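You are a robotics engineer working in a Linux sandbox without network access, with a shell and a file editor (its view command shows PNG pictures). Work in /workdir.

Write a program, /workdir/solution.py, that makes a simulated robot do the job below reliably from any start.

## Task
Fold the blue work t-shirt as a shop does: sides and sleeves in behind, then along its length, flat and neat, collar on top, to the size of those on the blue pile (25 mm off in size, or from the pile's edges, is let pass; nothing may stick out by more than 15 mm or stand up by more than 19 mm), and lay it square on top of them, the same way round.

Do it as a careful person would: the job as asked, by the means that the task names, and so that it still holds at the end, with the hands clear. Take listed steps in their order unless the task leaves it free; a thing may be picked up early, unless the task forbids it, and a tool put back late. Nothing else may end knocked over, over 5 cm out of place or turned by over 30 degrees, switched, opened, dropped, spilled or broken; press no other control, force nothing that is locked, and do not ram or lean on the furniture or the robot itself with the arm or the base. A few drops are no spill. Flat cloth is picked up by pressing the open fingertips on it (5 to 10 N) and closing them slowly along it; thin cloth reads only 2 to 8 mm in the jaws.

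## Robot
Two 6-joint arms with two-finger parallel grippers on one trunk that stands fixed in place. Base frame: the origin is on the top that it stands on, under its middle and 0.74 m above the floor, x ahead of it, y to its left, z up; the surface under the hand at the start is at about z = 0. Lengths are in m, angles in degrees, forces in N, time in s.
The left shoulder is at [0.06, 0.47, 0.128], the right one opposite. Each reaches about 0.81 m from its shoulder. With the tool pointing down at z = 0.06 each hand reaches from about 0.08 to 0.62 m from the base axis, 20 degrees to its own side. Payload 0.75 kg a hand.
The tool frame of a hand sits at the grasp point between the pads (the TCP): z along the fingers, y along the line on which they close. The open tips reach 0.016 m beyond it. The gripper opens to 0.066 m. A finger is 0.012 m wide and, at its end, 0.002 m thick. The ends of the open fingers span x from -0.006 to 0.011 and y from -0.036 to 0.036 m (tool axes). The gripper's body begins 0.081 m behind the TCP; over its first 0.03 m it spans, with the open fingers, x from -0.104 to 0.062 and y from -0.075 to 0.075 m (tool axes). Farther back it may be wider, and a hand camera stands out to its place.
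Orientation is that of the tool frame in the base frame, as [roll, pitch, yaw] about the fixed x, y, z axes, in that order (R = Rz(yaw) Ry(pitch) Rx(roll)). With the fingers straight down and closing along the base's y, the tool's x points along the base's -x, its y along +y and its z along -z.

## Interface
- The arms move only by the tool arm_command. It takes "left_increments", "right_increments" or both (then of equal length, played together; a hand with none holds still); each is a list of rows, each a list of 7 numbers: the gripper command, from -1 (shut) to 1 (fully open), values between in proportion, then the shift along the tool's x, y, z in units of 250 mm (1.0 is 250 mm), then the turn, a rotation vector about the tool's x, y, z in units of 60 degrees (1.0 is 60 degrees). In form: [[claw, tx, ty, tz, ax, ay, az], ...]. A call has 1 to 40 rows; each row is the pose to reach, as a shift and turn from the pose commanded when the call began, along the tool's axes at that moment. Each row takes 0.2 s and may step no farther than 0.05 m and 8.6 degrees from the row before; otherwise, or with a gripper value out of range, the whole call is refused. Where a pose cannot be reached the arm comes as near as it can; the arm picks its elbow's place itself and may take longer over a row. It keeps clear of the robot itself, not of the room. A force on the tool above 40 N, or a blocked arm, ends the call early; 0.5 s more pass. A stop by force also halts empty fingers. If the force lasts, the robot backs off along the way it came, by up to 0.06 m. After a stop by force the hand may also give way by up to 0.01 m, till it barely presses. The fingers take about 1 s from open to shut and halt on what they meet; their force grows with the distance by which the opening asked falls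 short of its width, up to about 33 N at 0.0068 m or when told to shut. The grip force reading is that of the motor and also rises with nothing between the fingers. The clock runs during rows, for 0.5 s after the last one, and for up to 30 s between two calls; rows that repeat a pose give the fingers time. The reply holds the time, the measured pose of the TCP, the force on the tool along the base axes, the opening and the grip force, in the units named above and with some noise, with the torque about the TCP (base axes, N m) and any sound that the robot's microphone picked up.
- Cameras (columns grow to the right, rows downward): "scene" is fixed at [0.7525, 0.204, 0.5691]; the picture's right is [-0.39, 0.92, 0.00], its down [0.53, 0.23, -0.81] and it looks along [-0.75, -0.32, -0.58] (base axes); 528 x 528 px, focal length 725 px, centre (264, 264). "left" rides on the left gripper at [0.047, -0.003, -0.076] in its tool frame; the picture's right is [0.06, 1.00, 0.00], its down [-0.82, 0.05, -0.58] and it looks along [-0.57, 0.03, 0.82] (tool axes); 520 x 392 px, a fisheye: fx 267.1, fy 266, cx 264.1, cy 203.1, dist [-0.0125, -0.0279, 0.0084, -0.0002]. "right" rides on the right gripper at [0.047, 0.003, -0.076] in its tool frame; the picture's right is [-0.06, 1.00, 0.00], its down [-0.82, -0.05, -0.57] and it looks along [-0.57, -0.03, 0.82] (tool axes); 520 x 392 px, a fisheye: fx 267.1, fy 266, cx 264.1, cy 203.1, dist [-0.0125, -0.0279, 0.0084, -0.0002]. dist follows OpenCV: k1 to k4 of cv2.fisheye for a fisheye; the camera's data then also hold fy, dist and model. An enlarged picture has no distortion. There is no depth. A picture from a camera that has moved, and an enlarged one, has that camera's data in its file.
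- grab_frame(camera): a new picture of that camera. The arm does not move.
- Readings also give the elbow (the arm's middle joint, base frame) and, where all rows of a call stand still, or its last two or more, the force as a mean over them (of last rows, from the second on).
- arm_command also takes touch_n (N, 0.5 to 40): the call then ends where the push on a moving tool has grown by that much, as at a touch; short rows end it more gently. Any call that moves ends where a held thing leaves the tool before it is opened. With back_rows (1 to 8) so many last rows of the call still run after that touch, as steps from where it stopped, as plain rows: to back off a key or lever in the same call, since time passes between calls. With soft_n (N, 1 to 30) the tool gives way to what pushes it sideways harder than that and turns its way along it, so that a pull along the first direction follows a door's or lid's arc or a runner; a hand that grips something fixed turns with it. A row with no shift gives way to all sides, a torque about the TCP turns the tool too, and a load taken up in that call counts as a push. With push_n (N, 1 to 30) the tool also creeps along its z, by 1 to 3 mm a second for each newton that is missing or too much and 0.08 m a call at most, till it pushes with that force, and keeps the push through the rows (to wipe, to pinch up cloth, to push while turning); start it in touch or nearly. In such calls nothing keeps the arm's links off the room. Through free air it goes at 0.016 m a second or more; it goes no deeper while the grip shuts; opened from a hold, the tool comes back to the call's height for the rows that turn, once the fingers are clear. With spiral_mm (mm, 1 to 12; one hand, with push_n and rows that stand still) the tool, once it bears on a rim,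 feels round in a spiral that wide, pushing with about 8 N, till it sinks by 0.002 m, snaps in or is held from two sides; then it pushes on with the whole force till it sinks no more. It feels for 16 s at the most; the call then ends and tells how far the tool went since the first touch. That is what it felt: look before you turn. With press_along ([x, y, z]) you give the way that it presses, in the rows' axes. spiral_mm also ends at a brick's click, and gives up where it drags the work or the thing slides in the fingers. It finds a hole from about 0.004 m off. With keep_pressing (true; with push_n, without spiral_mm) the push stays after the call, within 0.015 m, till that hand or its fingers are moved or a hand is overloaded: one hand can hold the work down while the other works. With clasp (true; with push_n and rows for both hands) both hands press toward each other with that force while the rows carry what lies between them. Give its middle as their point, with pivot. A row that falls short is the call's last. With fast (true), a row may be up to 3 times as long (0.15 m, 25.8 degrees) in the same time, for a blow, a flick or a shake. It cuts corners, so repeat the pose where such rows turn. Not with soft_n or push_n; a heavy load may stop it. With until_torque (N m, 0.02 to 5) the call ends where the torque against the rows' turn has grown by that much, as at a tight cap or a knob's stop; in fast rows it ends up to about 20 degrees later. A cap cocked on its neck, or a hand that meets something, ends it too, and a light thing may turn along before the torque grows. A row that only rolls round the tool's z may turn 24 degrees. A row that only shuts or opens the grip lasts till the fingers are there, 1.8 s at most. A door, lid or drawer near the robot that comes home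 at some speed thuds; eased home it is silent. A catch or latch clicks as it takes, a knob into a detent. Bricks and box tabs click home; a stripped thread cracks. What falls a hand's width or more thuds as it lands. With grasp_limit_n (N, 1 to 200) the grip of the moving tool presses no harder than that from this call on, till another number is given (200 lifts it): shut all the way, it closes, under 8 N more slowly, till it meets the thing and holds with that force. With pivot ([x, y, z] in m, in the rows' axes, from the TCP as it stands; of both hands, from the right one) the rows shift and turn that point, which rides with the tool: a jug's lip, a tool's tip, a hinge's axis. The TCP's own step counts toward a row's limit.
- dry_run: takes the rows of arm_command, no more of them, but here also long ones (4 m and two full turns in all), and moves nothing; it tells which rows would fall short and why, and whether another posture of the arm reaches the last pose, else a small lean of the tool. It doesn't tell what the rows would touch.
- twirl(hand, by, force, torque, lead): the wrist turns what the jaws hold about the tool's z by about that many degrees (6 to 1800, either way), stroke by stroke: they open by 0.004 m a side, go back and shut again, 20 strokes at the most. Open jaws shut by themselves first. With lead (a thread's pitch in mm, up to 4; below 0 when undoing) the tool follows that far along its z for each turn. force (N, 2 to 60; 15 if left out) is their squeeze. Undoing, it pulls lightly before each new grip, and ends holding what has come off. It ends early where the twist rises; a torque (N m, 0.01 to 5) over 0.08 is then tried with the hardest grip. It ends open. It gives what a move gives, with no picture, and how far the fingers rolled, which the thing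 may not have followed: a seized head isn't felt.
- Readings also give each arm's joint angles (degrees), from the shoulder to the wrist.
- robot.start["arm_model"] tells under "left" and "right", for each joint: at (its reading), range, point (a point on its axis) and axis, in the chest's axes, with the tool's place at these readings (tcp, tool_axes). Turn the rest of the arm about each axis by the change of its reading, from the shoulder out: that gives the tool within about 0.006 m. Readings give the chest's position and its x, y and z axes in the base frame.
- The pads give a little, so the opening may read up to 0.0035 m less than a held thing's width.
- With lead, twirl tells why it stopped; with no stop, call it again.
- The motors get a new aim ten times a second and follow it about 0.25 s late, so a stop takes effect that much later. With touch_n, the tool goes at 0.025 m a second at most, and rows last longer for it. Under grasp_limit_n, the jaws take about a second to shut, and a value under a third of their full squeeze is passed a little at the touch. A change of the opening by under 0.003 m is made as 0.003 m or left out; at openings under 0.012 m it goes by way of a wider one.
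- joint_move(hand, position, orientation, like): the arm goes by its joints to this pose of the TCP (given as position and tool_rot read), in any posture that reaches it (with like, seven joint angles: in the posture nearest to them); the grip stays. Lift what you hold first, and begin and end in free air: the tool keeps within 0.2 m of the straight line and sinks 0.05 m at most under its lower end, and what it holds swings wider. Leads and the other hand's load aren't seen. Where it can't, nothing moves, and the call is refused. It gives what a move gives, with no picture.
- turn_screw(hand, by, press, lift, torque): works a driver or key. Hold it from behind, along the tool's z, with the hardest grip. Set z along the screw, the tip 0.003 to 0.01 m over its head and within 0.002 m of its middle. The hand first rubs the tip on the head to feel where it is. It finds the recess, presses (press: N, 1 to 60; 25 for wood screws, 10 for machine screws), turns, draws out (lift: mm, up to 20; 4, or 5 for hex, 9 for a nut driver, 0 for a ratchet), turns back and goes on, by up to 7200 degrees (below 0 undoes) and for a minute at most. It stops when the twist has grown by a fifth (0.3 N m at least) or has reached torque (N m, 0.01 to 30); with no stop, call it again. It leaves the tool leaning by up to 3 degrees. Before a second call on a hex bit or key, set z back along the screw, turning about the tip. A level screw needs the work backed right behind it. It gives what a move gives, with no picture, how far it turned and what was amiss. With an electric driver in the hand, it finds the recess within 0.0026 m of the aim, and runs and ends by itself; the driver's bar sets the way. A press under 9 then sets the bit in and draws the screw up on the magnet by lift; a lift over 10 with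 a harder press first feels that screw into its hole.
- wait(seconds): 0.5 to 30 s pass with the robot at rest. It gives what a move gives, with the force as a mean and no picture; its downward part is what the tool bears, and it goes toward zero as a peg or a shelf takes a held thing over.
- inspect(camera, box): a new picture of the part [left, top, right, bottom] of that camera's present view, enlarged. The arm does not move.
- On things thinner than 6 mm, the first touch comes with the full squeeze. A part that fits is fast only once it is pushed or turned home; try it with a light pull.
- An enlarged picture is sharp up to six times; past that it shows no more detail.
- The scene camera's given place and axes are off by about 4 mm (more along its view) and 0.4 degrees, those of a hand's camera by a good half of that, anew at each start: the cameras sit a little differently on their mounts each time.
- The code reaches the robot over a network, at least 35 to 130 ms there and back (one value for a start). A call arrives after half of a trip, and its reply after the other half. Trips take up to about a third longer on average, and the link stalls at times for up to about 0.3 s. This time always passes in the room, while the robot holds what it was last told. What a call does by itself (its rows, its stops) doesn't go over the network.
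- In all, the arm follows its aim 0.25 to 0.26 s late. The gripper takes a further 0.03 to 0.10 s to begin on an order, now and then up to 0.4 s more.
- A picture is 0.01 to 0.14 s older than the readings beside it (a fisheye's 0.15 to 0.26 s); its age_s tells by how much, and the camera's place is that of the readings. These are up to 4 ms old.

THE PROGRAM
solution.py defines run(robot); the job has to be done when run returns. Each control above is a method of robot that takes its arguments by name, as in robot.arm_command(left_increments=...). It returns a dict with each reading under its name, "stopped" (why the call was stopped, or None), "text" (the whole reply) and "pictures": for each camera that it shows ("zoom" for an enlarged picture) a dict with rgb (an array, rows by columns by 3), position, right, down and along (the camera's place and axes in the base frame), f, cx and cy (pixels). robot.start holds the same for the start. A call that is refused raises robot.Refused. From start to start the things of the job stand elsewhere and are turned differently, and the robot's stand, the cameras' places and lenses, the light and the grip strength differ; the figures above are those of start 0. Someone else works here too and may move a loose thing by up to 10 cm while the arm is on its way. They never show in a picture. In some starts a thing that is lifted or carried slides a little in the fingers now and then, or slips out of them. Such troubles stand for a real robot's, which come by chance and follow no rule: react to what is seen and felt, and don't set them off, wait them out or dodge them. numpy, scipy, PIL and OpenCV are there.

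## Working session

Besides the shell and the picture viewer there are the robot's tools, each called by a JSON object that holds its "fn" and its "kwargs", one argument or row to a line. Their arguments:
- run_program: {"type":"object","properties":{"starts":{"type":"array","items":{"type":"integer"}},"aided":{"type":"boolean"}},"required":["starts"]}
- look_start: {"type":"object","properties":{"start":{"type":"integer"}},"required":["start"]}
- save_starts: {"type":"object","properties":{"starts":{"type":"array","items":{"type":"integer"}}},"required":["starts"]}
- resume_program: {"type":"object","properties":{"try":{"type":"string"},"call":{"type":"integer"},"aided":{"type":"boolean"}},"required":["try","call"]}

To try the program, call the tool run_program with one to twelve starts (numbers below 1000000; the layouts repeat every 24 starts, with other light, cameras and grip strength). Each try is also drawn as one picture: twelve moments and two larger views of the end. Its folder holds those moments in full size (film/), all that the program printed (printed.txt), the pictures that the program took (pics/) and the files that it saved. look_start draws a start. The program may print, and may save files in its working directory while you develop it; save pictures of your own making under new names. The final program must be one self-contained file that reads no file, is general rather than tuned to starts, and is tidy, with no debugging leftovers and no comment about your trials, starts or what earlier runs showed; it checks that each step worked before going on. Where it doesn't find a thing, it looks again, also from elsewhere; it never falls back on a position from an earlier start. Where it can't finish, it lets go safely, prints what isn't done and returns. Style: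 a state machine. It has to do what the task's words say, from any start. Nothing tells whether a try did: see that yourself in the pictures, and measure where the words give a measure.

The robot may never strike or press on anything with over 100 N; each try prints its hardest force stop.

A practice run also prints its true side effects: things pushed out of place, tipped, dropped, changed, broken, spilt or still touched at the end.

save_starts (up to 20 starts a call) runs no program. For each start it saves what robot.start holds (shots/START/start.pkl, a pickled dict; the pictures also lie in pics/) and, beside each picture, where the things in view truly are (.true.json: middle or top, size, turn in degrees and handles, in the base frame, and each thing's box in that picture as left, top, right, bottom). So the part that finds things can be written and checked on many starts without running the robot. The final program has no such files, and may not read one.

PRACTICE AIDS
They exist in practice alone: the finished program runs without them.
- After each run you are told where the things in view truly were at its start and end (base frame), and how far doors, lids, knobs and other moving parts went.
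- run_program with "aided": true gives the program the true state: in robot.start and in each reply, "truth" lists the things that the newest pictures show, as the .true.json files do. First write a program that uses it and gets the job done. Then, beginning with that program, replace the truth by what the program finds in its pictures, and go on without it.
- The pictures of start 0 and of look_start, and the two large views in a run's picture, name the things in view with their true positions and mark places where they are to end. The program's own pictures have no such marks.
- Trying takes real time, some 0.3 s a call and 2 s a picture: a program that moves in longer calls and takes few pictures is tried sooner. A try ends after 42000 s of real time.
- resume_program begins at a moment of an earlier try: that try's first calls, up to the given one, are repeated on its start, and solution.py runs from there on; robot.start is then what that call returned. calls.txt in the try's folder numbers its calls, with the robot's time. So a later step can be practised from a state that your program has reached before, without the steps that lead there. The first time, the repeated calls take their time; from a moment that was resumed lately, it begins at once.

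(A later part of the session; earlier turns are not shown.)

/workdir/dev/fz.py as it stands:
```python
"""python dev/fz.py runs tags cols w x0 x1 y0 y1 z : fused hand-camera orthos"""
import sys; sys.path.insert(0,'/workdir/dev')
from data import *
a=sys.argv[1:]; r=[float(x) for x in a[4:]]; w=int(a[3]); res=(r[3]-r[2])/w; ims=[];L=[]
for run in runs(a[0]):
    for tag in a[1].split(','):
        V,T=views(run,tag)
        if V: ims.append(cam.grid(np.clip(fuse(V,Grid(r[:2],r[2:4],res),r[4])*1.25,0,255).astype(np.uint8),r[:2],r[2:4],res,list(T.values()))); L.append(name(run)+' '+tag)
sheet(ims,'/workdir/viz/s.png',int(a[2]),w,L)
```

```bash
cd /workdir && ls runs/065_start881 | head -50; grep -n "" runs/065_start881/log.txt | cut -c1-260 | tail -70
```

```text
calls.txt
cast.pk
film
film.png
hist.pkl
log.txt
p001_survey_left.pkl
p002_survey_right.pkl
p003_survey_left.pkl
p004_survey_right.pkl
p005_survey_left.pkl
p006_survey_right.pkl
p007_survey_left.pkl
p008_survey_right.pkl
p009_survey_left.pkl
p010_survey_right.pkl
p011_survey_left.pkl
p012_survey_right.pkl
p013_survey_left.pkl
p014_survey_right.pkl
p015_survey_left.pkl
p016_survey_right.pkl
p017_survey_left.pkl
p018_survey_right.pkl
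p019_survey_left.pkl
p020_survey_right.pkl
p021_slideheap_right.pkl
p022_slideheap_left.pkl
p023_slideheap_right.pkl
p024_pickup_scene.pkl
p025_fetchpile_left.pkl
p026_plan_left.pkl
p027_plan_left.pkl
p028_takecorner_left.pkl
p029_up_left.pkl
p030_up_right.pkl
p031_up_left.pkl
p032_up_right.pkl
p033_up_left.pkl
p034_foldsides_scene.pkl
p035_turn_right.pkl
p036_turn_left.pkl
p037_turn_right.pkl
p038_turn_left.pkl
p039_turn_right.pkl
p040_takefold_scene.pkl
p041_laid_scene.pkl
p042_squareup0_left.pkl
p043_squareup0_left.pkl
p044_squareup0_left.pkl
124:   truth packet0 own [[0.265, -0.029, 0.043], [0.234, 0.152, 0.05], [0.306, 0.13, 0.048], [0.321, 0.072, 0.044]] N [0.221, 0.12, 0.041] open 0.28 top 0.074 corners [[0.561, 0.001, 0.061], [0.526, 0.256, 0.047], [0.221, 0.231, 0.059], [0.287, -0.059, 0.044]
125:   REL packet0 slab [0.371, 0.114, 0.029] 94.0 low [0.355, 0.12, 0.009] 91.0 N (-149,16) M (20,-7) own (-115,-135) (-134,47) (-63,20) (-52,-38) quad (181,-125) (164,130) (-141,127) (-95,-166) top 0.074
126:## draw_out
127:[134 t=236.1 real=4097] drawout L[0.376 0.266 0.219] F[ 8 -4  2] w0.0660 R[ 0.371 -0.032  0.216] F[-8 -7 -4] w0.0338 
128:[135 t=237.6 real=4098] drawout L[0.371 0.19  0.117] F[ 2 -1  3] w0.0340 R[0.374 0.052 0.109] F[1 1 3] w0.0338 
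129:[136 t=240.0 real=4164] drawout L[0.301 0.185 0.117] F[2 0 5] w0.0340 R[0.304 0.048 0.101] F[4 6 1] w0.0338 
130:[137 t=242.3 real=4221] drawout L[0.237 0.182 0.115] F[1 0 4] w0.0340 R[0.239 0.044 0.107] F[2 5 2] w0.0338 
131:[138 t=244.3 real=4273] drawout L[0.234 0.227 0.115] F[1 0 4] w0.0340 R[0.239 0.03  0.11 ] F[1 2 3] w0.0338 
132:## square_up
133:[139 t=245.6 real=4277] squareup1 L[0.29  0.235 0.219] F[-5  2 -5] w0.0340 R[ 0.29  -0.002  0.203] F[ 1  1 -5] w0.0338 
134:[140 t=248.7 real=4279] squareup1 R[ 0.327 -0.414  0.314] F[-2  0 -5] w0.0338 
135:[141 t=251.9 real=4281] squareup1 L[0.242 0.111 0.247] F[-4  8 -6] w0.0660 
136:[143 t=253.4 real=4283] squareup1 L[0.363 0.117 0.249] F[-9 10 -7] w0.0660 
137:[145 t=255.0 real=4285] squareup1 L[0.493 0.127 0.248] F[-13  11  -7] w0.0660 
138:## packet {'pile': [0.37, 0.115], 'print_shift': [0.001, -0.002], 'pleat': 0.021, 'size': [0.378, 0.326], 'off_size': 0.045, 'off_edges': 0.027, 'off_print': 0.002, 'shift': [0.005, -0.004]}
139:   truth packet1 own [[0.264, -0.029, 0.044], [0.233, 0.154, 0.049], [0.307, 0.132, 0.048], [0.32, 0.073, 0.044]] N [0.218, 0.135, 0.041] open 0.29 top 0.081 corners [[0.54, -0.021, 0.054], [0.527, 0.256, 0.047], [0.193, 0.214, 0.044], [0.287, -0.059, 0.04
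140:   REL packet1 slab [0.371, 0.114, 0.029] 94.0 low [0.355, 0.12, 0.009] 91.0 N (-151,31) M (19,-4) own (-116,-135) (-134,49) (-62,22) (-53,-37) quad (159,-146) (165,130) (-170,112) (-95,-166) top 0.081
141:## tuck_in
142:[148 t=258.3 real=4289] tuckin L[0.376 0.267 0.218] F[ 8 -3  2] w0.0660 R[ 0.371 -0.031  0.216] F[-7 -7 -4] w0.0338 
143:[149 t=260.0 real=4290] tuckin L[0.246 0.244 0.116] F[1 0 4] w0.0340 R[ 0.256 -0.017  0.111] F[0 0 4] w0.0338 
144:[150 t=262.3 real=4356] tuckin L[0.307 0.247 0.115] F[ 1 -1  4] w0.0340 R[ 0.32  -0.014  0.109] F[0 2 4] w0.0338 
145:[151 t=264.3 real=4420] tuckin L[0.308 0.225 0.113] F[2 0 3] w0.0340 R[0.317 0.008 0.104] F[2 4 1] w0.0338 
146:## flatten
147:[152 t=265.5 real=4424] flatten L[0.37  0.269 0.219] F[-7  3 -3] w0.0340 R[ 0.372 -0.029  0.202] F[ 0  0 -5] w0.0338 
148:[153 t=267.5 real=4433] flatten L[0.504 0.226 0.118] F[2 0 4] w0.0340 R[0.505 0.026 0.093] F[13 14  2] w0.0338 
149:[154 t=270.1 real=4531] flatten L[0.444 0.227 0.115] F[ 4 -3  3] w0.0340 R[0.45  0.021 0.091] F[15 16  1] w0.0338 
150:[155 t=272.4 real=4617] flatten L[0.384 0.227 0.118] F[1 0 5] w0.0340 R[0.39  0.015 0.096] F[ 9 11 -1] w0.0338 
151:[156 t=274.7 real=4685] flatten L[0.324 0.226 0.12 ] F[0 0 4] w0.0340 R[0.331 0.01  0.105] F[4 7 2] w0.0338 
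152:[157 t=276.7 real=4742] flatten L[0.323 0.226 0.119] F[0 0 4] w0.0340 R[0.332 0.008 0.109] F[3 5 1] w0.0338 
153:## rolls
154:   truth rolls own [[0.267, 0.0, 0.042], [0.232, 0.152, 0.05], [0.307, 0.132, 0.048], [0.32, 0.073, 0.044]] N [0.217, 0.132, 0.041] open 0.28 top 0.079 corners [[0.541, -0.02, 0.054], [0.528, 0.256, 0.043], [0.189, 0.204, 0.046], [0.281, -0.034, 0.052]]
155:   REL rolls slab [0.371, 0.114, 0.029] 94.0 low [0.355, 0.12, 0.009] 91.0 N (-152,28) M (19,-3) own (-111,-106) (-136,47) (-62,22) (-53,-37) quad (160,-145) (166,130) (-175,102) (-100,-141) top 0.079
156:[159 t=278.1 real=4744] rolls L[0.291 0.234 0.215] F[ 0  0 -4] w0.0340 R[ 0.291 -0.002  0.203] F[ 1  1 -4] w0.0338 
157:[160 t=281.1 real=4746] rolls R[ 0.327 -0.415  0.313] F[-1  0 -5] w0.0338 
158:[161 t=282.9 real=4748] rolls L[0.312 0.111 0.117] F[ 0 -1  4] w0.0340 
159:[162 t=285.3 real=4802] rolls L[0.278 0.111 0.113] F[ 2 -6  2] w0.0340 
160:[163 t=287.6 real=4838] rolls L[0.353 0.116 0.117] F[ 2 -1  2] w0.0340 
161:[164 t=289.8 real=4887] rolls L[0.403 0.118 0.116] F[ 2 -1  4] w0.0340 
162:[165 t=292.2 real=4938] rolls L[0.459 0.12  0.116] F[ 2 -1  3] w0.0340 
163:[166 t=294.6 real=4987] rolls L[0.429 0.087 0.107] F[ 7 -8  2] w0.0340 
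164:[167 t=296.9 real=5024] rolls L[0.426 0.149 0.104] F[10 -9  0] w0.0340 
165:[168 t=299.1 real=5069] rolls L[0.369 0.085 0.116] F[ 0 -1  3] w0.0340 
166:[169 t=301.3 real=5109] rolls L[0.365 0.146 0.109] F[ 7 -7  2] w0.0340 
167:[170 t=303.6 real=5146] rolls L[0.307 0.081 0.116] F[ 1 -3  4] w0.0340 
168:[171 t=305.8 real=5195] rolls L[0.306 0.142 0.111] F[ 3 -4  1] w0.0340 
169:[172 t=307.8 real=5233] rolls L[0.306 0.142 0.116] F[ 0 -1  3] w0.0340 
170:## check_fold
171:[173 t=310.8 real=5235] checkfold L[0.244 0.11  0.24 ] F[-2  1 -5] w0.0660 
172:[175 t=312.4 real=5237] checkfold L[0.364 0.116 0.249] F[-8 11 -7] w0.0660 
173:[177 t=313.9 real=5239] checkfold L[0.495 0.127 0.248] F[-14  11  -7] w0.0660 
174:## final {'pile': [0.37, 0.115], 'print_shift': [0.001, -0.001], 'pleat': 0.025, 'size': [0.382, 0.294], 'off_size': 0.014, 'off_edges': 0.011, 'off_print': 0.001, 'shift': [0.005, 0.0]}
175:   truth final own [[0.267, 0.0, 0.042], [0.232, 0.152, 0.05], [0.307, 0.132, 0.048], [0.32, 0.073, 0.044]] N [0.217, 0.132, 0.041] open 0.28 top 0.079 corners [[0.541, -0.02, 0.054], [0.528, 0.256, 0.043], [0.189, 0.205, 0.046], [0.281, -0.034, 0.052]]
176:   REL final slab [0.371, 0.114, 0.029] 94.0 low [0.355, 0.12, 0.009] 91.0 N (-152,28) M (19,-3) own (-111,-106) (-136,47) (-62,22) (-53,-37) quad (160,-145) (166,130) (-175,103) (-100,-141) top 0.079
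177:## return_pile
178:## push [0.37  0.115] 2.718 [0.374 0.29 ] 4.013
179:[181 t=316.9 real=5243] push L[0.325 0.417 0.319] F[ 6 -1  4] w0.0660 
180:[182 t=320.5 real=5245] push R[ 0.369 -0.067  0.056] F[1 0 3] w0.0658 
181:[183 t=321.5 real=5246] push R[ 0.37  -0.065  0.028] F[1 1 3] w0.0658 
182:[184 t=322.7 real=5259] push R[ 0.365 -0.029  0.024] F[ -7 -10   2] w0.0660 
183:[185 t=324.1 real=5298] push R[0.369 0.032 0.024] F[ -7 -10   1] w0.0658 
184:[186 t=325.5 real=5337] push R[0.372 0.09  0.023] F[ -9 -14   2] w0.0658 
185:[187 t=326.8 real=5371] push R[0.373 0.144 0.022] F[ -7 -12   3] w0.0658 
186:[188 t=328.6 real=5380] push R[0.375 0.103 0.153] F[ 2  1 -4] w0.0658 
187:## plan [0.374 0.29 ] 3.919
188:[189 t=332.1 real=5383] plan L[0.461 0.362 0.309] F[-11   4  -9] w0.0660 R[ 0.329 -0.413  0.312] F[ 0  1 -4] w0.0658 
189:[191 t=333.9 real=5385] plan L[0.401 0.18  0.307] F[-11  10 -10] w0.0660 
190:## end
191:   truth end own [[0.281, 0.176, 0.042], [0.239, 0.326, 0.049], [0.315, 0.31, 0.048], [0.331, 0.252, 0.044]] N [0.225, 0.306, 0.041] open 0.28 top 0.079 corners [[0.555, 0.168, 0.054], [0.531, 0.443, 0.043], [0.194, 0.378, 0.046], [0.296, 0.142, 0.052]]
192:   REL end slab [0.38, 0.294, 0.029] 96.0 low [0.363, 0.293, 0.009] 94.0 N (-152,28) M (19,-2) own (-110,-107) (-136,46) (-62,22) (-53,-36) quad (160,-143) (165,132) (-176,102) (-99,-142) top 0.079
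193:[194 t=336.1 real=5388] end L[0.325 0.418 0.318] F[ 7 -2  4] w0.0660 R[ 0.329 -0.413  0.312] F[ 0  0 -4] w0.0658 
```

```bash
cd /workdir && cat dev/find.py
```

```text
from core import *


# ----------------------------------------------------------------- finding

class Failed(Exception):
    """A step did not work."""


class Outline:
    """A closed outline, counter-clockwise and with evenly spaced points."""

    SPACING = 0.002

    def __init__(self, grid, mask):
        self.grid, self.mask = grid, mask
        contour = max(cv2.findContours(mask.astype(np.uint8), cv2.RETR_EXTERNAL, cv2.CHAIN_APPROX_NONE)[0], key=len)
        points = gaussian_filter1d(grid.to_world(contour[:, 0]), 1.5, axis=0, mode="wrap")
        if cv2.contourArea(points.astype(np.float32), True) < 0:
            points = points[::-1]
        run = np.r_[0, np.cumsum(np.linalg.norm(np.diff(points, axis=0), axis=1))]
        self.points = np.column_stack([np.interp(np.arange(0, run[-1], self.SPACING), run, part) for part in points.T])
        self.cells = grid.xy[mask]

    def turning(self, reach):
        """By how many degrees the outline turns at each point; corners are above zero, notches below."""
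        steps = int(reach / self.SPACING)
        before = self.points - np.roll(self.points, steps, 0)
        return wrap(heading(np.roll(before, -steps, 0).T) - heading(before.T))

    def corners(self, least, reach=0.024):
        turning = self.turning(reach)
        peaks = turning == maximum_filter1d(turning, int(reach / self.SPACING) * 2 + 1, mode="wrap")
        return np.flatnonzero(peaks & (turning > least))

    def cloth_round(self, point, radius):
        return self.cells[np.linalg.norm(self.cells - point, axis=1) < radius]

    def inward(self, point, radius=0.04):
        return unit(self.cloth_round(point, radius).mean(0) - point)

    def bay(self):
        """The index of the deepest point of the largest hollow, and those of the ends of its mouth."""
        pixels = np.rint(self.points * 1e4).astype(np.int32)
        hull = np.sort(cv2.convexHull(pixels, returnPoints=False).ravel())
        best = 0, 0, 0, 0
        for first, last in zip(hull, np.r_[hull[1:], hull[0] + len(pixels)]):
            span = np.arange(first, last + 1) % len(pixels)
            inward = direction(heading(self.points[span[-1]] - self.points[first]) + 90)
            depth = (self.points[span] - self.points[first]) @ inward
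            best = max(best, (depth.max(), span[depth.argmax()], first, span[-1]))
        return best[1:]


def patches(mask, least_cells):
    """The connected parts of a mask without their holes, the largest first."""
    contours = cv2.findContours(mask.astype(np.uint8), cv2.RETR_EXTERNAL, cv2.CHAIN_APPROX_NONE)[0]
    return [cv2.drawContours(np.zeros(mask.shape, np.uint8), [contour], -1, 1, -1) > 0
            for contour in sorted(contours, key=cv2.contourArea, reverse=True)
            if cv2.contourArea(contour) >= least_cells]


class Box:
    """A rectangle on the table; its heading runs along its length, from the collar to the fold."""

    def __init__(self, centre, heading, length, width):
        self.centre, self.heading, self.length, self.width = np.array(centre, float), heading, length, width

    def axes(self):
        return rot_z(self.heading)[:2, :2]

    def point(self, along, left):
        return self.centre + self.axes() @ [along, left]

    def own(self, xy):
        return (xy - self.centre) @ self.axes()

    def gap(self, xy):
        """How far points lie outside; below zero they are inside."""
        return (np.abs(self.own(xy)) - [self.length / 2, self.width / 2]).max(-1)

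    def corners(self):
        return np.array([self.point(i * self.length / 2, j * self.width / 2) for i in (-1, 1) for j in (-1, 1)])

    def moved(self, centre, heading):
        return Box(centre, heading, self.length, self.width)


def reach_of_cloth(chart, mask, starts, way, span):
    """How far the cloth goes from each start in one direction; nan where its edge is not seen."""
    steps = np.arange(0, span, 0.001)
    rays = starts[:, None] + steps[:, None] * way
    first = chart.grid.sample(mask, rays).argmin(1)
    beyond = starts + (steps[first] + 0.004)[:, None] * way
    return np.where((first > 0) & chart.grid.sample(chart.seen, beyond), steps[first] - 0.0005, np.nan)


def edge_offsets(chart, mask, box, side, slack=0.035):
    """Along one side of a box, given as its outward normal: the places, and the cloth's edge from the centre."""
    normal, tangent = np.array(side), np.array([-side[1], side[0]])
    half = np.array([box.length, box.width]) / 2
    places = np.linspace(-0.75, 0.92 if side[1] else 0.75, 41 + 20 * abs(side[1])) * abs(half @ tangent)
    places = np.sort(places * (tangent[0] or 1))
    depth = abs(half @ normal) - slack
    starts = box.centre + (places[:, None] * tangent + depth * normal) @ box.axes().T
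    offsets = depth + reach_of_cloth(chart, mask, starts, box.axes() @ normal, 2 * slack)
    return places[~np.isnan(offsets)], offsets[~np.isnan(offsets)]


FOLD, COLLAR, LEFT_SIDE, RIGHT_SIDE = (1, 0), (-1, 0), (0, 1), (0, -1)


def fit_box(chart, mask, box, resize):
    """Settles a box on the edges of a folded shirt that are in view; None if they are too few."""
    for slack in (0.04, 0.025, 0.02):
        edges = {side: edge_offsets(chart, mask, box, side, slack) for side in (FOLD, LEFT_SIDE, RIGHT_SIDE)}
        edges = {side: edge for side, edge in edges.items() if len(edge[0]) >= (14 if resize or side == FOLD else 4)}
        if FOLD not in edges or len(edges) < (3 if resize else 2):
            return None
        slopes = [np.median((offsets[len(places) // 2:][:len(places) // 2] - offsets[:len(places) // 2])
                            / (places[len(places) // 2:][:len(places) // 2] - places[:len(places) // 2]))
                  for places, offsets in edges.values()]
        slope = np.average(slopes, weights=[np.ptp(places) ** 2 for places, _ in edges.values()])
        far = {side: np.median(offsets - slope * places) for side, (places, offsets) in edges.items()}
        length, width = box.length, box.width
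        if resize:
            collar = edge_offsets(chart, mask, box, COLLAR, 0.05)[1]
            if len(collar) < 14:
                return None
            length, width = far[FOLD] + np.percentile(collar, 92), far[LEFT_SIDE] + far[RIGHT_SIDE]
        left = np.mean([side[1] * (far[side] - width / 2) for side in far if side != FOLD])
        box = Box(box.point(far[FOLD] - length / 2, left), box.heading - np.degrees(slope), length, width)
    return box


def filled(mask):
    return np.any([np.zeros_like(mask)] + patches(mask, 500), axis=0)


def discover_pile(chart):
    """The pile is the broadest patch of cloth; of its two ends the collar's is the uneven one."""
    mask = filled(chart.cloth())
    depth = cv2.distanceTransform(mask.astype(np.uint8), cv2.DIST_L2, 5)
    if depth.max() * chart.grid.cell < 0.1:
        return None
    spine = patches(depth > 0.8 * depth.max(), 1)[0]
    corners = cv2.boxPoints(cv2.minAreaRect(chart.grid.xy[spine].astype(np.float32)))
    across, along = sorted((corners[1] - corners[0], corners[2] - corners[1]), key=norm)
    rim = 1.6 * depth.max() * chart.grid.cell
    box = Box(corners.mean(0), heading(along), norm(along) + rim, norm(across) + rim)
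    ends = [edge_offsets(chart, mask, box, side, 0.05) for side in (FOLD, COLLAR)]
    if min(len(places) for places, _ in ends) < 14:
        return None
    uneven = [np.std(offsets - np.polyval(np.polyfit(places, offsets, 1), places)) for places, offsets in ends]
    return fit_box(chart, mask, box.moved(box.centre, wrap(box.heading + 180 * (uneven[0] > uneven[1]))), True)


def track_box(chart, box, cover=None, shift=0.12, turn=24):
    """Finds a known folded shirt again near where it is expected, by the half with the fold."""
    mask = filled(chart.cloth())
    worth = np.where(mask, 1.0, np.where(chart.seen, -1.0, 0.0))
    if cover is not None:
        worth[cover.gap(chart.grid.xy) < 0.008] = 0
    ring = [(1, j) for j in np.linspace(-0.85, 0.85, 13)] + [(i, j) for i in np.linspace(0.2, 0.9, 5) for j in (-1, 1)]
    half = np.array([box.length, box.width]) / 2
    steps = np.arange(-shift, shift + 0.001, 0.008)
    shifts = np.stack(np.meshgrid(steps, steps), -1).reshape(-1, 1, 2)
    best = -np.inf, None
    for change in np.arange(-turn, turn + 1, 3):
        trial = box.moved(box.centre, box.heading + change)
        inner, outer = (chart.grid.sample(worth, box.centre + shifts + (ring * (half + rim)) @ trial.axes().T).mean(1)
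                        for rim in (-0.014, 0.014))
        score = 2 * inner - outer - 0.5 * np.linalg.norm(shifts[:, 0], axis=1) - 0.001 * abs(change)
        if score.max() > best[0]:
            best = score.max(), trial.moved(box.centre + shifts[score.argmax(), 0], trial.heading)
    return fit_box(chart, mask, best[1], False) if best[0] > 1.5 else None


def measure_print(views, pile, z):
    """Where the print of the uppermost shirt lies, in the pile's axes, and how wide it is."""
    face = Chart(views, z)
    printed = pile.own(face.grid.xy[face.seen & (face.share < 0.5) & (pile.gap(face.grid.xy) < -0.04)])
    return np.r_[printed.mean(0), np.ptp(np.percentile(printed[:, 1], (0.5, 99.5)))] if len(printed) > 500 else None


class Packet:
    """The measures of the folded shirt against the pile, along it and across it."""

    RIM = np.array([0.01, 0.003])  # by this the pile's collars and rounded edges reach beyond its fitted box

    def __init__(self, cells, pile, print_shift, pleat):
        own, half = pile.own(cells), np.array([pile.length, pile.width]) / 2 + self.RIM
        low, high = own.min(0), own.max(0)
        shoulders = own[own[:, 0] < low[0] + 0.11, 1]
        self.pile, self.print_shift, self.pleat = pile, print_shift, pleat
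        self.size = np.sort(cv2.minAreaRect(1000 * own.astype(np.float32))[1])[::-1] / 1000
        self.off_size = np.abs(self.size - 2 * half).max()
        self.off_edges = np.abs([low + half, high - half]).max()
        self.off_print = np.abs(print_shift).max()
        agreed = np.median([print_shift[0] + 0.004, low[0] + high[0], 0])  # what both the print and the outline show
        self.shift = np.array([agreed, (shoulders.min() + shoulders.max()) / 2])


def find_packet(views, pile, pile_print):
    """The folded shirt on the pile; the first view is from over the fold.

    A print that is narrower than the pile's has a pleat in it. Cloth that lies farther beyond the
    print than the fold can belongs to the pile, which was then drawn along.
    """
    chart, own_print = Chart(views, ON_SHIRT), measure_print(views, pile, ON_SHIRT + 0.014)
    cloth = [patch for patch in patches(chart.cloth(), 5000) if chart.grid.sample(patch, pile.centre)]
    if not cloth or own_print is None or chart.seen[grow(cloth[0], 4) & ~cloth[0]].mean() < 0.6:
        return None
    end, (along, aside, wider) = Chart(views[:1], ON_SHIRT), own_print - pile_print
    beyond = edge_offsets(end, filled(end.cloth()), pile, FOLD, 0.07)[1] - pile.length / 2
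    drawn = np.median(beyond) if len(beyond) >= 14 and np.median(beyond) > max(along + 0.026, 0.02) else 0.0
    pile = pile.moved(pile.point(drawn, 0), pile.heading)
    return Packet(chart.grid.xy[cloth[0]], pile, np.array([along - drawn, aside]), -wider)


def right_end_of_table(chart):
    """Going right from the middle, the y at which the light table top ends."""
    x, y = chart.grid.xy[:, 0, 0], chart.grid.xy[0, :, 1]
    ended = (chart.dark | ~chart.seen)[(x > 0.25) & (x < 0.55)].mean(0) > 0.6
    return y[ended & (y < -0.3)].max(initial=y[0])


def largest_cloth(chart, beside=None):
    """The outline of the largest patch of cloth, leaving out what lies within a box."""
    mask = chart.cloth() if beside is None else chart.cloth() & (beside.gap(chart.grid.xy) > 0.014)
    found = patches(grow(shrink(mask, 3), 3), 5000)
    return Outline(chart.grid, found[0]) if found else None


def ends_of_heap(heap):
    """The shoulder and the hem corner of one side of a shirt that was dropped in a curved heap.

    The shoulder is the tip of the narrow end. From there round the inside of the curve, the hem
    corner is the first corner of the broad end.
    """
    deepest, *mouth = heap.bay()
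    narrow = min(mouth, key=lambda end: len(heap.cloth_round(heap.points[end], 0.16)))
    way = 1 if narrow == mouth[0] else -1
    count, corners = len(heap.points), heap.corners(42)
    corners = corners[heap.turning(0.05)[corners] > 42]
    if not len(corners):
        return None
    shoulder = min(corners, key=lambda corner: norm(heap.points[corner] - heap.points[narrow]))
    hem = min(corners, key=lambda corner: way * (corner - deepest) % count)
    return (heap.points[shoulder], heap.points[hem]) if shoulder != hem else None


def nearest_corner(outline, point):
    """The corner nearest to a point; a blunt one counts only close by, and where there is no sharp one."""
    for least, within in ((40, 0.07), (14, 0.025)):
        corners = outline.points[outline.corners(least)]
        distances = np.linalg.norm(corners - point, axis=1)
        if (distances < within).any():
            return corners[distances.argmin()]
    return None


def unlike_pile(views, pile, grid):
    """From 0 to 1, how much darker and duller than the pile's bare left part its top looks; prints don't count."""
    along, left = pile.own(grid.xy).transpose(2, 0, 1)
    bare = (np.abs(along + 0.05) < 0.06) & (np.abs(left - 0.06) < 0.032)
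    total, count = np.zeros((2, *bare.shape), np.float32)
    for view in views:
        rgb, valid = view.from_above(grid, PILE_HEIGHT)
        rgb, valid = cv2.GaussianBlur(rgb.astype(np.float32), (0, 0), 1.2), shrink(valid, 2)
        if (valid & bare).sum() > 500:
            hue = (rgb[..., 1] - rgb[..., 0]) / np.maximum(rgb[..., 2] - rgb[..., 0], 5)
            redder, darker, duller = (np.median(part[valid & bare]) - part
                                      for part in (hue, np.log(rgb.sum(-1) + 1), blueness(rgb)))
            plain = valid & (pile.gap(grid.xy) < -0.02) & ~grow((darker < -0.2) & (duller > 0.09), 3)
            total += plain * (redder / 0.04 + np.maximum(darker, 0) / 0.35 + duller / 0.1)
            count += plain
    return np.clip(total / (count + 1e-6) - 0.3, 0, 1)


def corner_on_pile(views, pile, expected):
    """The tip of a wedge of cloth that lies on the pile from the right."""
    grid = Grid(*zip(pile.centre - 0.2, pile.centre + 0.2), 0.002)
    cloth = unlike_pile(views, pile, grid)
    offsets = Grid((-0.04, 0.041), (-0.04, 0.041), grid.cell).xy.transpose(2, 0, 1)
    near, scores = np.hypot(*offsets) < 0.04, []
    for way in (-120, -95, -70):
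        wedge = near & (np.abs(wrap(heading(offsets) - pile.heading - way)) < 45)
        scores.append(cv2.filter2D(cloth, -1, wedge / wedge.sum() - (near ^ wedge) / (near ^ wedge).sum()))
    score = np.max(scores, 0) - (((grid.xy - expected) / [0.3, 0.17]) ** 2).sum(-1)
    return grid.xy[np.unravel_index(score.argmax(), score.shape)] + [0.005, -0.013] if score.max() > 0.45 else None


class FlatShirt:
    """A shirt that lies face up across the table, hem to the left, with its far half spread."""

    def __init__(self, outline):
        self.outline, points = outline, outline.points
        self.corner = int((points @ direction(58)).argmax())
        hem = self.walk(self.corner, 0.02, 0.2)
        self.outward = unit(hem[0] - hem[-1])
        self.down = direction(heading(self.outward) + 90)
        self.hem_bow = np.ptp(hem @ self.down)
        side = np.roll(np.arange(len(points)), -self.corner - 1)[::-1]
        from_hem = (points[self.corner] - points) @ self.down
        outward = (points - points[self.corner]) @ self.outward
        self.pleat = outward[(from_hem > 0.02) & (from_hem < 0.33)].max()  # it draws the corner in from the side
        peaks = side[((from_hem == maximum_filter1d(from_hem, 31, mode="wrap")) & (outline.turning(0.02) > 20)
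                      & (from_hem > from_hem[outward > -0.3].max() - 0.025))[side]]
        self.neck = int(peaks[0]) if len(peaks) else None

    def walk(self, start, first, last):
        """The outline's points between two distances from one of them, counter-clockwise."""
        steps = np.arange(round(first / Outline.SPACING), round(last / Outline.SPACING) + 1)
        return self.outline.points[(start + steps) % len(self.outline.points)]

    def is_spread(self):
        return (self.neck is not None and self.hem_bow < 0.025 and abs(heading(self.down) - 90) < 30
                and 0.88 < norm(np.subtract(*self.outline.points[[self.neck, self.corner]])) / NECK_TO_CORNER < 1.06)

    def fold_line(self, width):
        """Where the far side's fold meets the shoulder and the hem."""
        shoulder = self.walk(self.neck, 0, 1.1 * (width / 2 - NECK_WIDTH / 2) + 0.004)[-1]
        return shoulder, self.walk(self.corner, 0, HEM_WIDTH / 2 - width / 2 + 0.006)[-1]


def find_strip(chart, pile):
    """A shirt with its sides folded in and its hem on the pile, as a box that starts at the collar."""
    outline = largest_cloth(chart)
    if outline is None:
        return None
    top = outline.points[:, 1].min()
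    levels = np.arange(top + 0.07, pile.corners()[:, 1].min() - 0.025, 0.005)
    middle = np.column_stack([np.full(len(levels), np.median(outline.cells[:, 0])), levels])
    far, near = (reach_of_cloth(chart, outline.mask, middle, [way, 0], 0.25) for way in (1, -1))
    seen = ~np.isnan(far + near)
    if seen.sum() < 35:
        return None
    line = np.polyfit(levels[seen], (middle[:, 0] + (far - near) / 2)[seen], 1)
    down, origin = unit([line[0], 1]), np.array([np.polyval(line, top), top])
    along = (outline.points - origin) @ down
    if abs(heading(down) - 90) > 10 or np.ptp(np.percentile((far + near)[seen], (10, 90))) > 0.06:
        return None
    return Box(origin + down * (along.min() + pile.length / 2), heading(down), pile.length,
               float(np.median((far + near)[seen][-15:]) * down[1]))
```

```bash
cd /workdir && python dev/fz.py 065_start881 up,turn,squareup0,squareup1,checkfold 3 600 0.1 0.66 -0.45 0.5 0.03; grep -n "" runs/065_start881/log.txt | cut -c1-280 | sed -n 68,125p
```

```text
68:[84 t=142.3 real=2181] side L[0.359 0.21  0.547] F[-2  0 -3] w0.0028 R[ 0.37  -0.424  0.546] F[4 1 5] w0.0039 
69:## hang2
70:[85 t=145.7 real=2258] hang2 L[0.192 0.201 0.312] F[ 4 -9  4] w0.0028 R[ 0.189 -0.425  0.302] F[4 1 2] w0.0039 
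71:## turn
72:[86 t=149.4 real=2359] turn L[0.454 0.197 0.072] F[-9  5  0] w0.0030 R[ 0.462 -0.414  0.03 ] F[-6 -1  2] w0.0039 
73:[87 t=150.8 real=2401] turn L[0.454 0.196 0.072] F[-7  5  0] w0.0299 R[ 0.465 -0.414  0.029] F[-8  0  0] w0.0299 
74:[88 t=152.1 real=2432] turn L[0.468 0.201 0.175] F[-1  1 -4] w0.0299 R[ 0.476 -0.42   0.135] F[ 1  0 -4] w0.0299 
75:[89 t=154.2 real=2433] turn L[0.403 0.18  0.303] F[-6  6 -8] w0.0660 R[ 0.346 -0.292  0.301] F[ 1  0 -5] w0.0660 
76:[92 t=156.5 real=2437] turn L[0.404 0.238 0.303] F[12 -7  8] w0.0660 R[ 0.223 -0.23   0.304] F[4 6 7] w0.0660 
77:[95 t=158.9 real=2440] turn R[ 0.403 -0.171  0.304] F[-10  -9  -9] w0.0660 
78:## take_fold
79:   truth takefold own [[0.427, 0.216, 0.042], [0.263, 0.199, 0.041], [0.351, -0.288, 0.001], [0.293, -0.316, 0.007]] N [0.345, -0.445, 0.002] open 0.5 top 0.073 corners [[0.467, -0.429, 0.019], [0.455, 0.215, 0.043], [0.205, 0.189, 0.053], [0.236, -0.446, 0.01]]
80:## strip {'centre': [0.332, -0.292], 'heading': 92.454, 'length': 0.348, 'width': 0.254} {'centre': [0.37, 0.115], 'heading': 2.718, 'length': 0.348, 'width': 0.275} [ 0.324 -0.098]
81:[98 t=163.9 real=2445] strip L[ 0.238 -0.097  0.175] F[-3 17 -6] w0.0660 R[ 0.412 -0.09   0.173] F[-13 -10  -5] w0.0660 
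82:[99 t=165.3 real=2451] strip L[ 0.259 -0.1    0.05 ] F[ 0 -5  4] w0.0660 R[ 0.391 -0.087  0.047] F[0 1 3] w0.0660 
83:[100 t=166.4 real=2483] strip L[ 0.261 -0.104  0.024] F[-3  5 11] w0.0660 R[ 0.393 -0.085  0.02 ] F[ 1 -1 14] w0.0660 
84:[101 t=167.2 real=2512] strip L[ 0.262 -0.106  0.024] F[-1 -3 19] w0.0660 R[ 0.393 -0.085  0.02 ] F[ 3  1 21] w0.0660 
85:[102 t=168.0 real=2540] strip L[ 0.262 -0.106  0.024] F[ 0 -8 21] w0.0660 R[ 0.393 -0.085  0.02 ] F[ 3  2 20] w0.0660 
86:[103 t=170.8 real=2629] strip L[ 0.266 -0.107  0.024] F[-2 10 16] w0.0074 R[ 0.396 -0.083  0.02 ] F[ 0  0 16] w0.0044 
87:[104 t=172.5 real=2690] strip L[ 0.261 -0.096  0.066] F[ 2 -2 -5] w0.0062 R[ 0.391 -0.09   0.066] F[ 2  1 -5] w0.0039 
88:## lifted
89:[105 t=174.7 real=2761] lifted L[ 0.263 -0.1    0.047] F[-4 20 -1] w0.0062 R[ 0.393 -0.087  0.045] F[3 3 2] w0.0039 
90:[106 t=176.3 real=2798] lifted L[ 0.262 -0.1    0.047] F[-2  8  1] w0.0603 R[ 0.393 -0.087  0.044] F[-9 -8 -1] w0.0598 
91:[107 t=177.5 real=2820] ridge L[ 0.262 -0.102  0.034] F[ 1 -4  3] w0.0603 R[ 0.393 -0.086  0.022] F[3 2 4] w0.0598 
92:[108 t=183.2 real=3023] ridge L[ 0.262 -0.102  0.035] F[-1  0  2] w0.0062 R[ 0.392 -0.087  0.021] F[-2 -3  4] w0.0067 
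93:## lay_on_pile
94:[109 t=190.5 real=3264] layonpile L[0.152 0.173 0.371] F[ 4 -7  4] w0.0062 R[0.155 0.041 0.367] F[ -5 -12  -8] w0.0060 
95:## hang3
96:[110 t=193.3 real=3364] hang3 L[0.338 0.184 0.194] F[0 0 3] w0.0062 R[0.341 0.05  0.187] F[-3 -5 -1] w0.0053 
97:## mid
98:[111 t=195.8 real=3467] mid L[0.499 0.193 0.075] F[-12   3   4] w0.0064 R[0.495 0.066 0.073] F[-5 -3  6] w0.0053 
99:## down
100:[112 t=196.8 real=3506] down L[0.502 0.197 0.072] F[-5  2  0] w0.0244 R[0.502 0.062 0.071] F[4 5 7] w0.0244 
101:[113 t=198.9 real=3579] down L[0.546 0.197 0.147] F[10 -4 -1] w0.0244 R[0.54  0.058 0.136] F[-3 -3 -4] w0.0237 
102:## laid
103:   truth laid own [[0.264, -0.028, 0.046], [0.234, 0.149, 0.049], [0.306, 0.129, 0.048], [0.321, 0.073, 0.045]] N [0.22, 0.115, 0.041] open 0.28 top 0.085 corners [[0.56, 0.0, 0.064], [0.526, 0.256, 0.049], [0.22, 0.216, 0.071], [0.286, -0.058, 0.052]]
104:   REL laid slab [0.371, 0.114, 0.029] 94.0 low [0.355, 0.12, 0.009] 91.0 N (-150,11) M (21,-7) own (-116,-134) (-134,44) (-63,19) (-52,-37) quad (180,-126) (164,130) (-143,112) (-96,-165) top 0.085
105:## smooth
106:[115 t=200.8 real=3582] smooth L[0.523 0.243 0.118] F[3 0 3] w0.0345 R[0.513 0.092 0.106] F[1 3 2] w0.0338 
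107:[116 t=203.4 real=3655] smooth L[0.528 0.165 0.12 ] F[1 0 3] w0.0345 R[0.528 0.011 0.089] F[16 16  1] w0.0338 
108:[117 t=206.7 real=3742] smooth L[0.265 0.229 0.119] F[ 1 -2  3] w0.0343 R[ 0.274 -0.     0.109] F[2 4 2] w0.0338 
109:[118 t=209.1 real=3791] smooth L[0.354 0.233 0.12 ] F[2 0 4] w0.0343 R[0.366 0.004 0.115] F[2 0 4] w0.0338 
110:[119 t=211.7 real=3855] smooth L[0.444 0.238 0.119] F[ 1 -1  3] w0.0343 R[0.455 0.009 0.113] F[2 1 4] w0.0338 
111:[120 t=213.9 real=3919] smooth L[0.444 0.238 0.118] F[ 2 -1  4] w0.0343 R[0.455 0.008 0.103] F[8 8 2] w0.0338 
112:[121 t=215.7 real=3926] smooth L[0.437 0.192 0.119] F[ 2 -1  3] w0.0343 R[0.438 0.053 0.09 ] F[13 17 -1] w0.0338 
113:[122 t=217.8 real=3988] smooth L[0.357 0.187 0.118] F[ 1 -1  3] w0.0343 R[0.358 0.051 0.098] F[ 8 12  0] w0.0338 
114:[123 t=220.1 real=4039] smooth L[0.277 0.183 0.119] F[1 0 3] w0.0343 R[0.279 0.048 0.105] F[2 7 1] w0.0338 
115:[124 t=222.1 real=4083] smooth L[0.275 0.197 0.119] F[ 1 -1  4] w0.0343 R[0.283 0.031 0.111] F[1 4 2] w0.0338 
116:## patted
117:## square_up
118:[125 t=223.3 real=4084] squareup0 L[0.291 0.233 0.214] F[ 1  0 -5] w0.0343 R[ 0.291 -0.001  0.203] F[ 1  2 -4] w0.0338 
119:[126 t=226.2 real=4086] squareup0 R[ 0.328 -0.414  0.314] F[-2  0 -5] w0.0338 
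120:[127 t=229.4 real=4088] squareup0 L[0.243 0.111 0.248] F[-5  8 -5] w0.0660 
121:[129 t=231.1 real=4090] squareup0 L[0.363 0.117 0.248] F[-8 11 -7] w0.0660 
122:[131 t=232.7 real=4092] squareup0 L[0.494 0.127 0.249] F[-13  10  -7] w0.0660 
123:## packet {'pile': [0.37, 0.115], 'print_shift': [0.008, -0.01], 'pleat': 0.011, 'size': [0.374, 0.316], 'off_size': 0.035, 'off_edges': 0.027, 'off_print': 0.01, 'shift': [0.007, -0.011]}
124:   truth packet0 own [[0.265, -0.029, 0.043], [0.234, 0.152, 0.05], [0.306, 0.13, 0.048], [0.321, 0.072, 0.044]] N [0.221, 0.12, 0.041] open 0.28 top 0.074 corners [[0.561, 0.001, 0.061], [0.526, 0.256, 0.047], [0.221, 0.231, 0.059], [0.287, -0.059, 0.044]]
125:   REL packet0 slab [0.371, 0.114, 0.029] 94.0 low [0.355, 0.12, 0.009] 91.0 N (-149,16) M (20,-7) own (-115,-135) (-134,47) (-63,20) (-52,-38) quad (181,-125) (164,130) (-141,127) (-95,-166) top 0.074
```

View /workdir/viz/s.png

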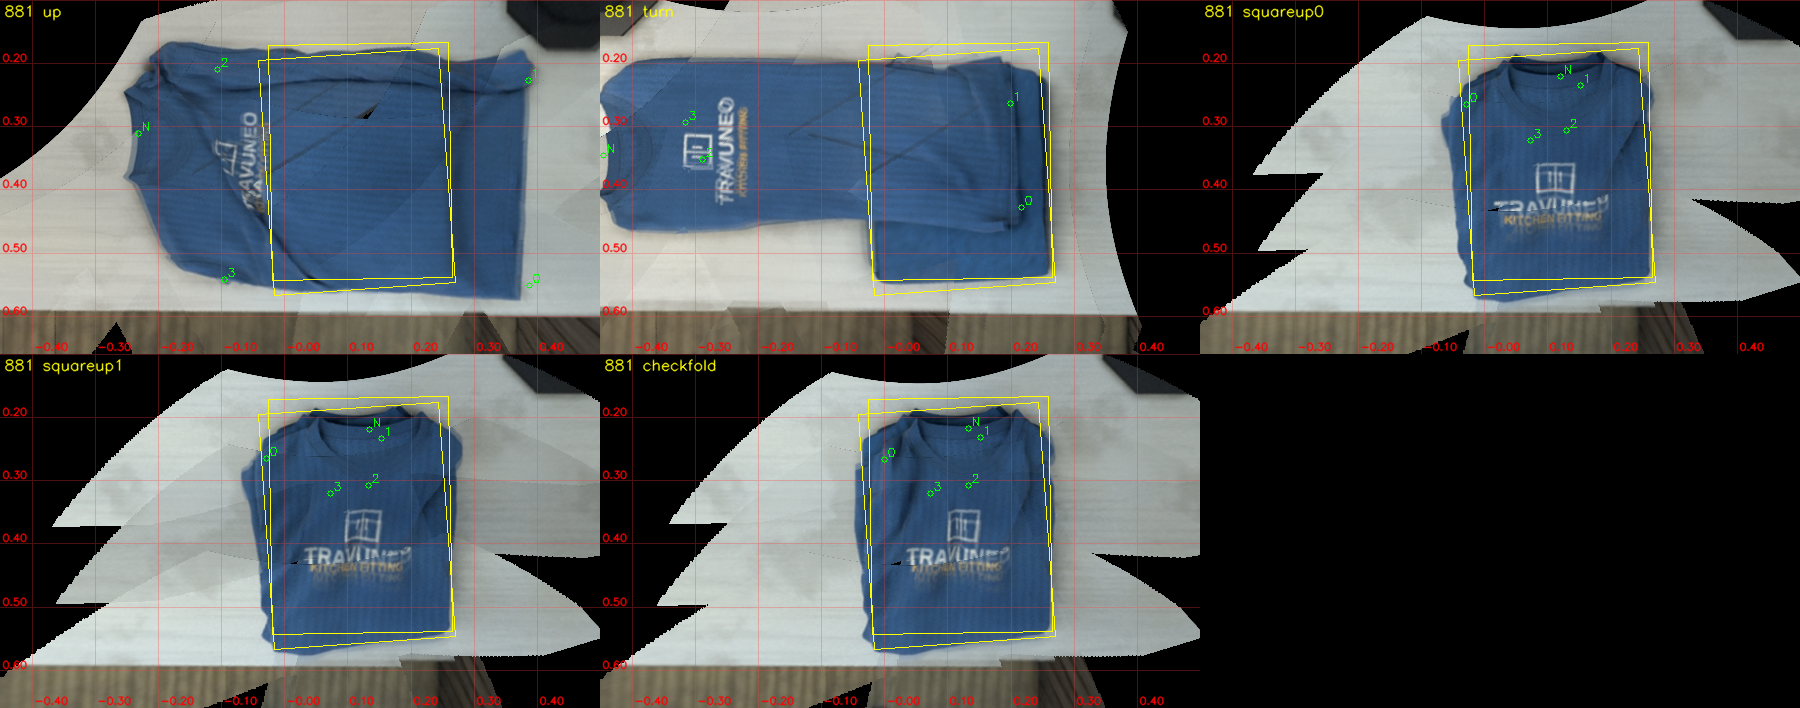

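```bash
cd /workdir && cat dev/sc.py | head -30; cat dev/data.py | head -60; ls runs/065_start881 | tail -22
```

```text
"""python dev/sc.py runs tags cols w [cam]: raw pictures sheet"""
import sys; sys.path.insert(0,'/workdir/dev')
from data import *
a=sys.argv[1:]; ims=[];L=[]
for run in runs(a[0]):
    for tag in a[1].split(','):
        for p in pics(run,tag,tuple(a[4].split(',')) if len(a)>4 else ('scene',)):
            ims.append(p['rgb']); L.append(f"{name(run)} {tag} {p['n']}")
sheet(ims,'/workdir/viz/s.png',int(a[2]),int(a[3]),L)
import sys,glob,pickle,time,os; sys.path.insert(0,'/workdir/dev')
from find import *
import cam
from sheet import sheet
np.set_printoptions(precision=3,suppress=True,linewidth=200)
ST=pickle.load(open('/workdir/shots/218/start.pkl','rb'))
def runs(keys): return [r for k in keys.split(',') for r in sorted(glob.glob(f'/workdir/runs/{k}'+('*' if '_' not in k else '')),key=lambda r:int(r.split('start')[-1].split('_')[0]))]
def name(run): return run.split('start')[-1]
def pics(run,tags=None,cams=HANDS):
    fs=[f for f in sorted(glob.glob(run+'/p*.pkl')) if f[:-4].split('_')[-1] in cams and (tags is None or os.path.basename(f).split('_')[1] in tags.split(','))]
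    return [pickle.load(open(f,'rb')) for f in fs]
def arms_of(run):
    arms={h:Arm(h,ST) for h in HANDS}
    cal=pickle.load(open(run+'/cal.pk','rb')) if os.path.exists(run+'/cal.pk') else pickle.load(open(sorted(glob.glob(run+'/p*.pkl'))[-1],'rb'))['cal']
    for h,(o,m) in cal.items(): arms[h].offsets,arms[h].mount=o,m
    f=run+'/cast.pk'
    if not os.path.exists(f):
        balance_colours([View(arms[p['cam']],p,p['read']) for p in pics(run,'survey')]); pickle.dump({h:a.cast for h,a in arms.items()},open(f,'wb'))
    for h,c in pickle.load(open(f,'rb')).items(): arms[h].cast=c
    return arms
def views(run,tags=None):
    arms=arms_of(run); P=pics(run,tags); T={}
    for p in P:
        for t in p.get('truth') or []: T['shirt' if 'neck' in t else ('top' if t['centre'][2]>.02 else 'low') if 'folded' in t['name'] else t['name']]=t
    return [View(arms[p['cam']],p,p['read']) for p in P],T
def fuse(V,G,z):
    s=0;w=1e-9
    for v in V:
        a,m=v.from_above(G,z); p=v.pose()[0]; d=np.sqrt(((G.xy-p[:2])**2).sum(-1)+(p[2]-z)**2); k=(m*((p[2]-z)/d**3)**2)[...,None]
        s=s+a*k; w=w+k
    return (s/w).astype(np.uint8)
s108_lay_on_pile.pk
s109_hang3.pk
s110_mid.pk
s111_down.pk
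s114_laid.pk
s114_smooth.pk
s124_patted.pk
s124_square_up.pk
s133_draw_out.pk
s133_packet.pk
s138_square_up.pk
s147_packet.pk
s147_tuck_in.pk
s151_flatten.pk
s158_rolls.pk
s172_check_fold.pk
s180_final.pk
s180_push.pk
s180_return_pile.pk
s188_plan.pk
s193_end.pk
solution.py
```

View /workdir/runs/065_start881/film.png

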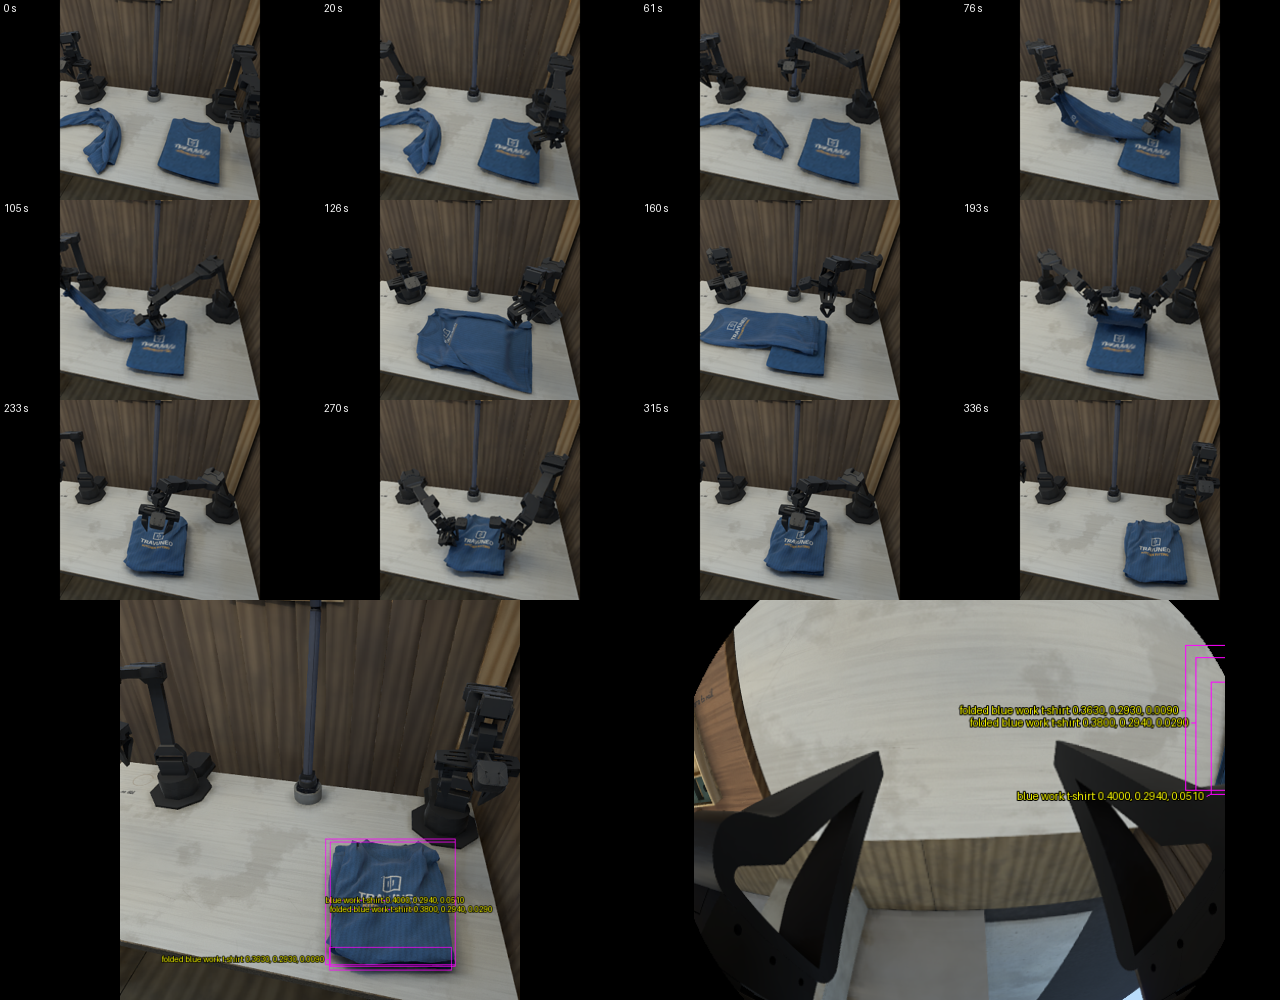

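```bash
cd /workdir && python dev/sc.py 065_start881 squareup0,squareup1,checkfold 3 560 left
```

```text
(no output)
```

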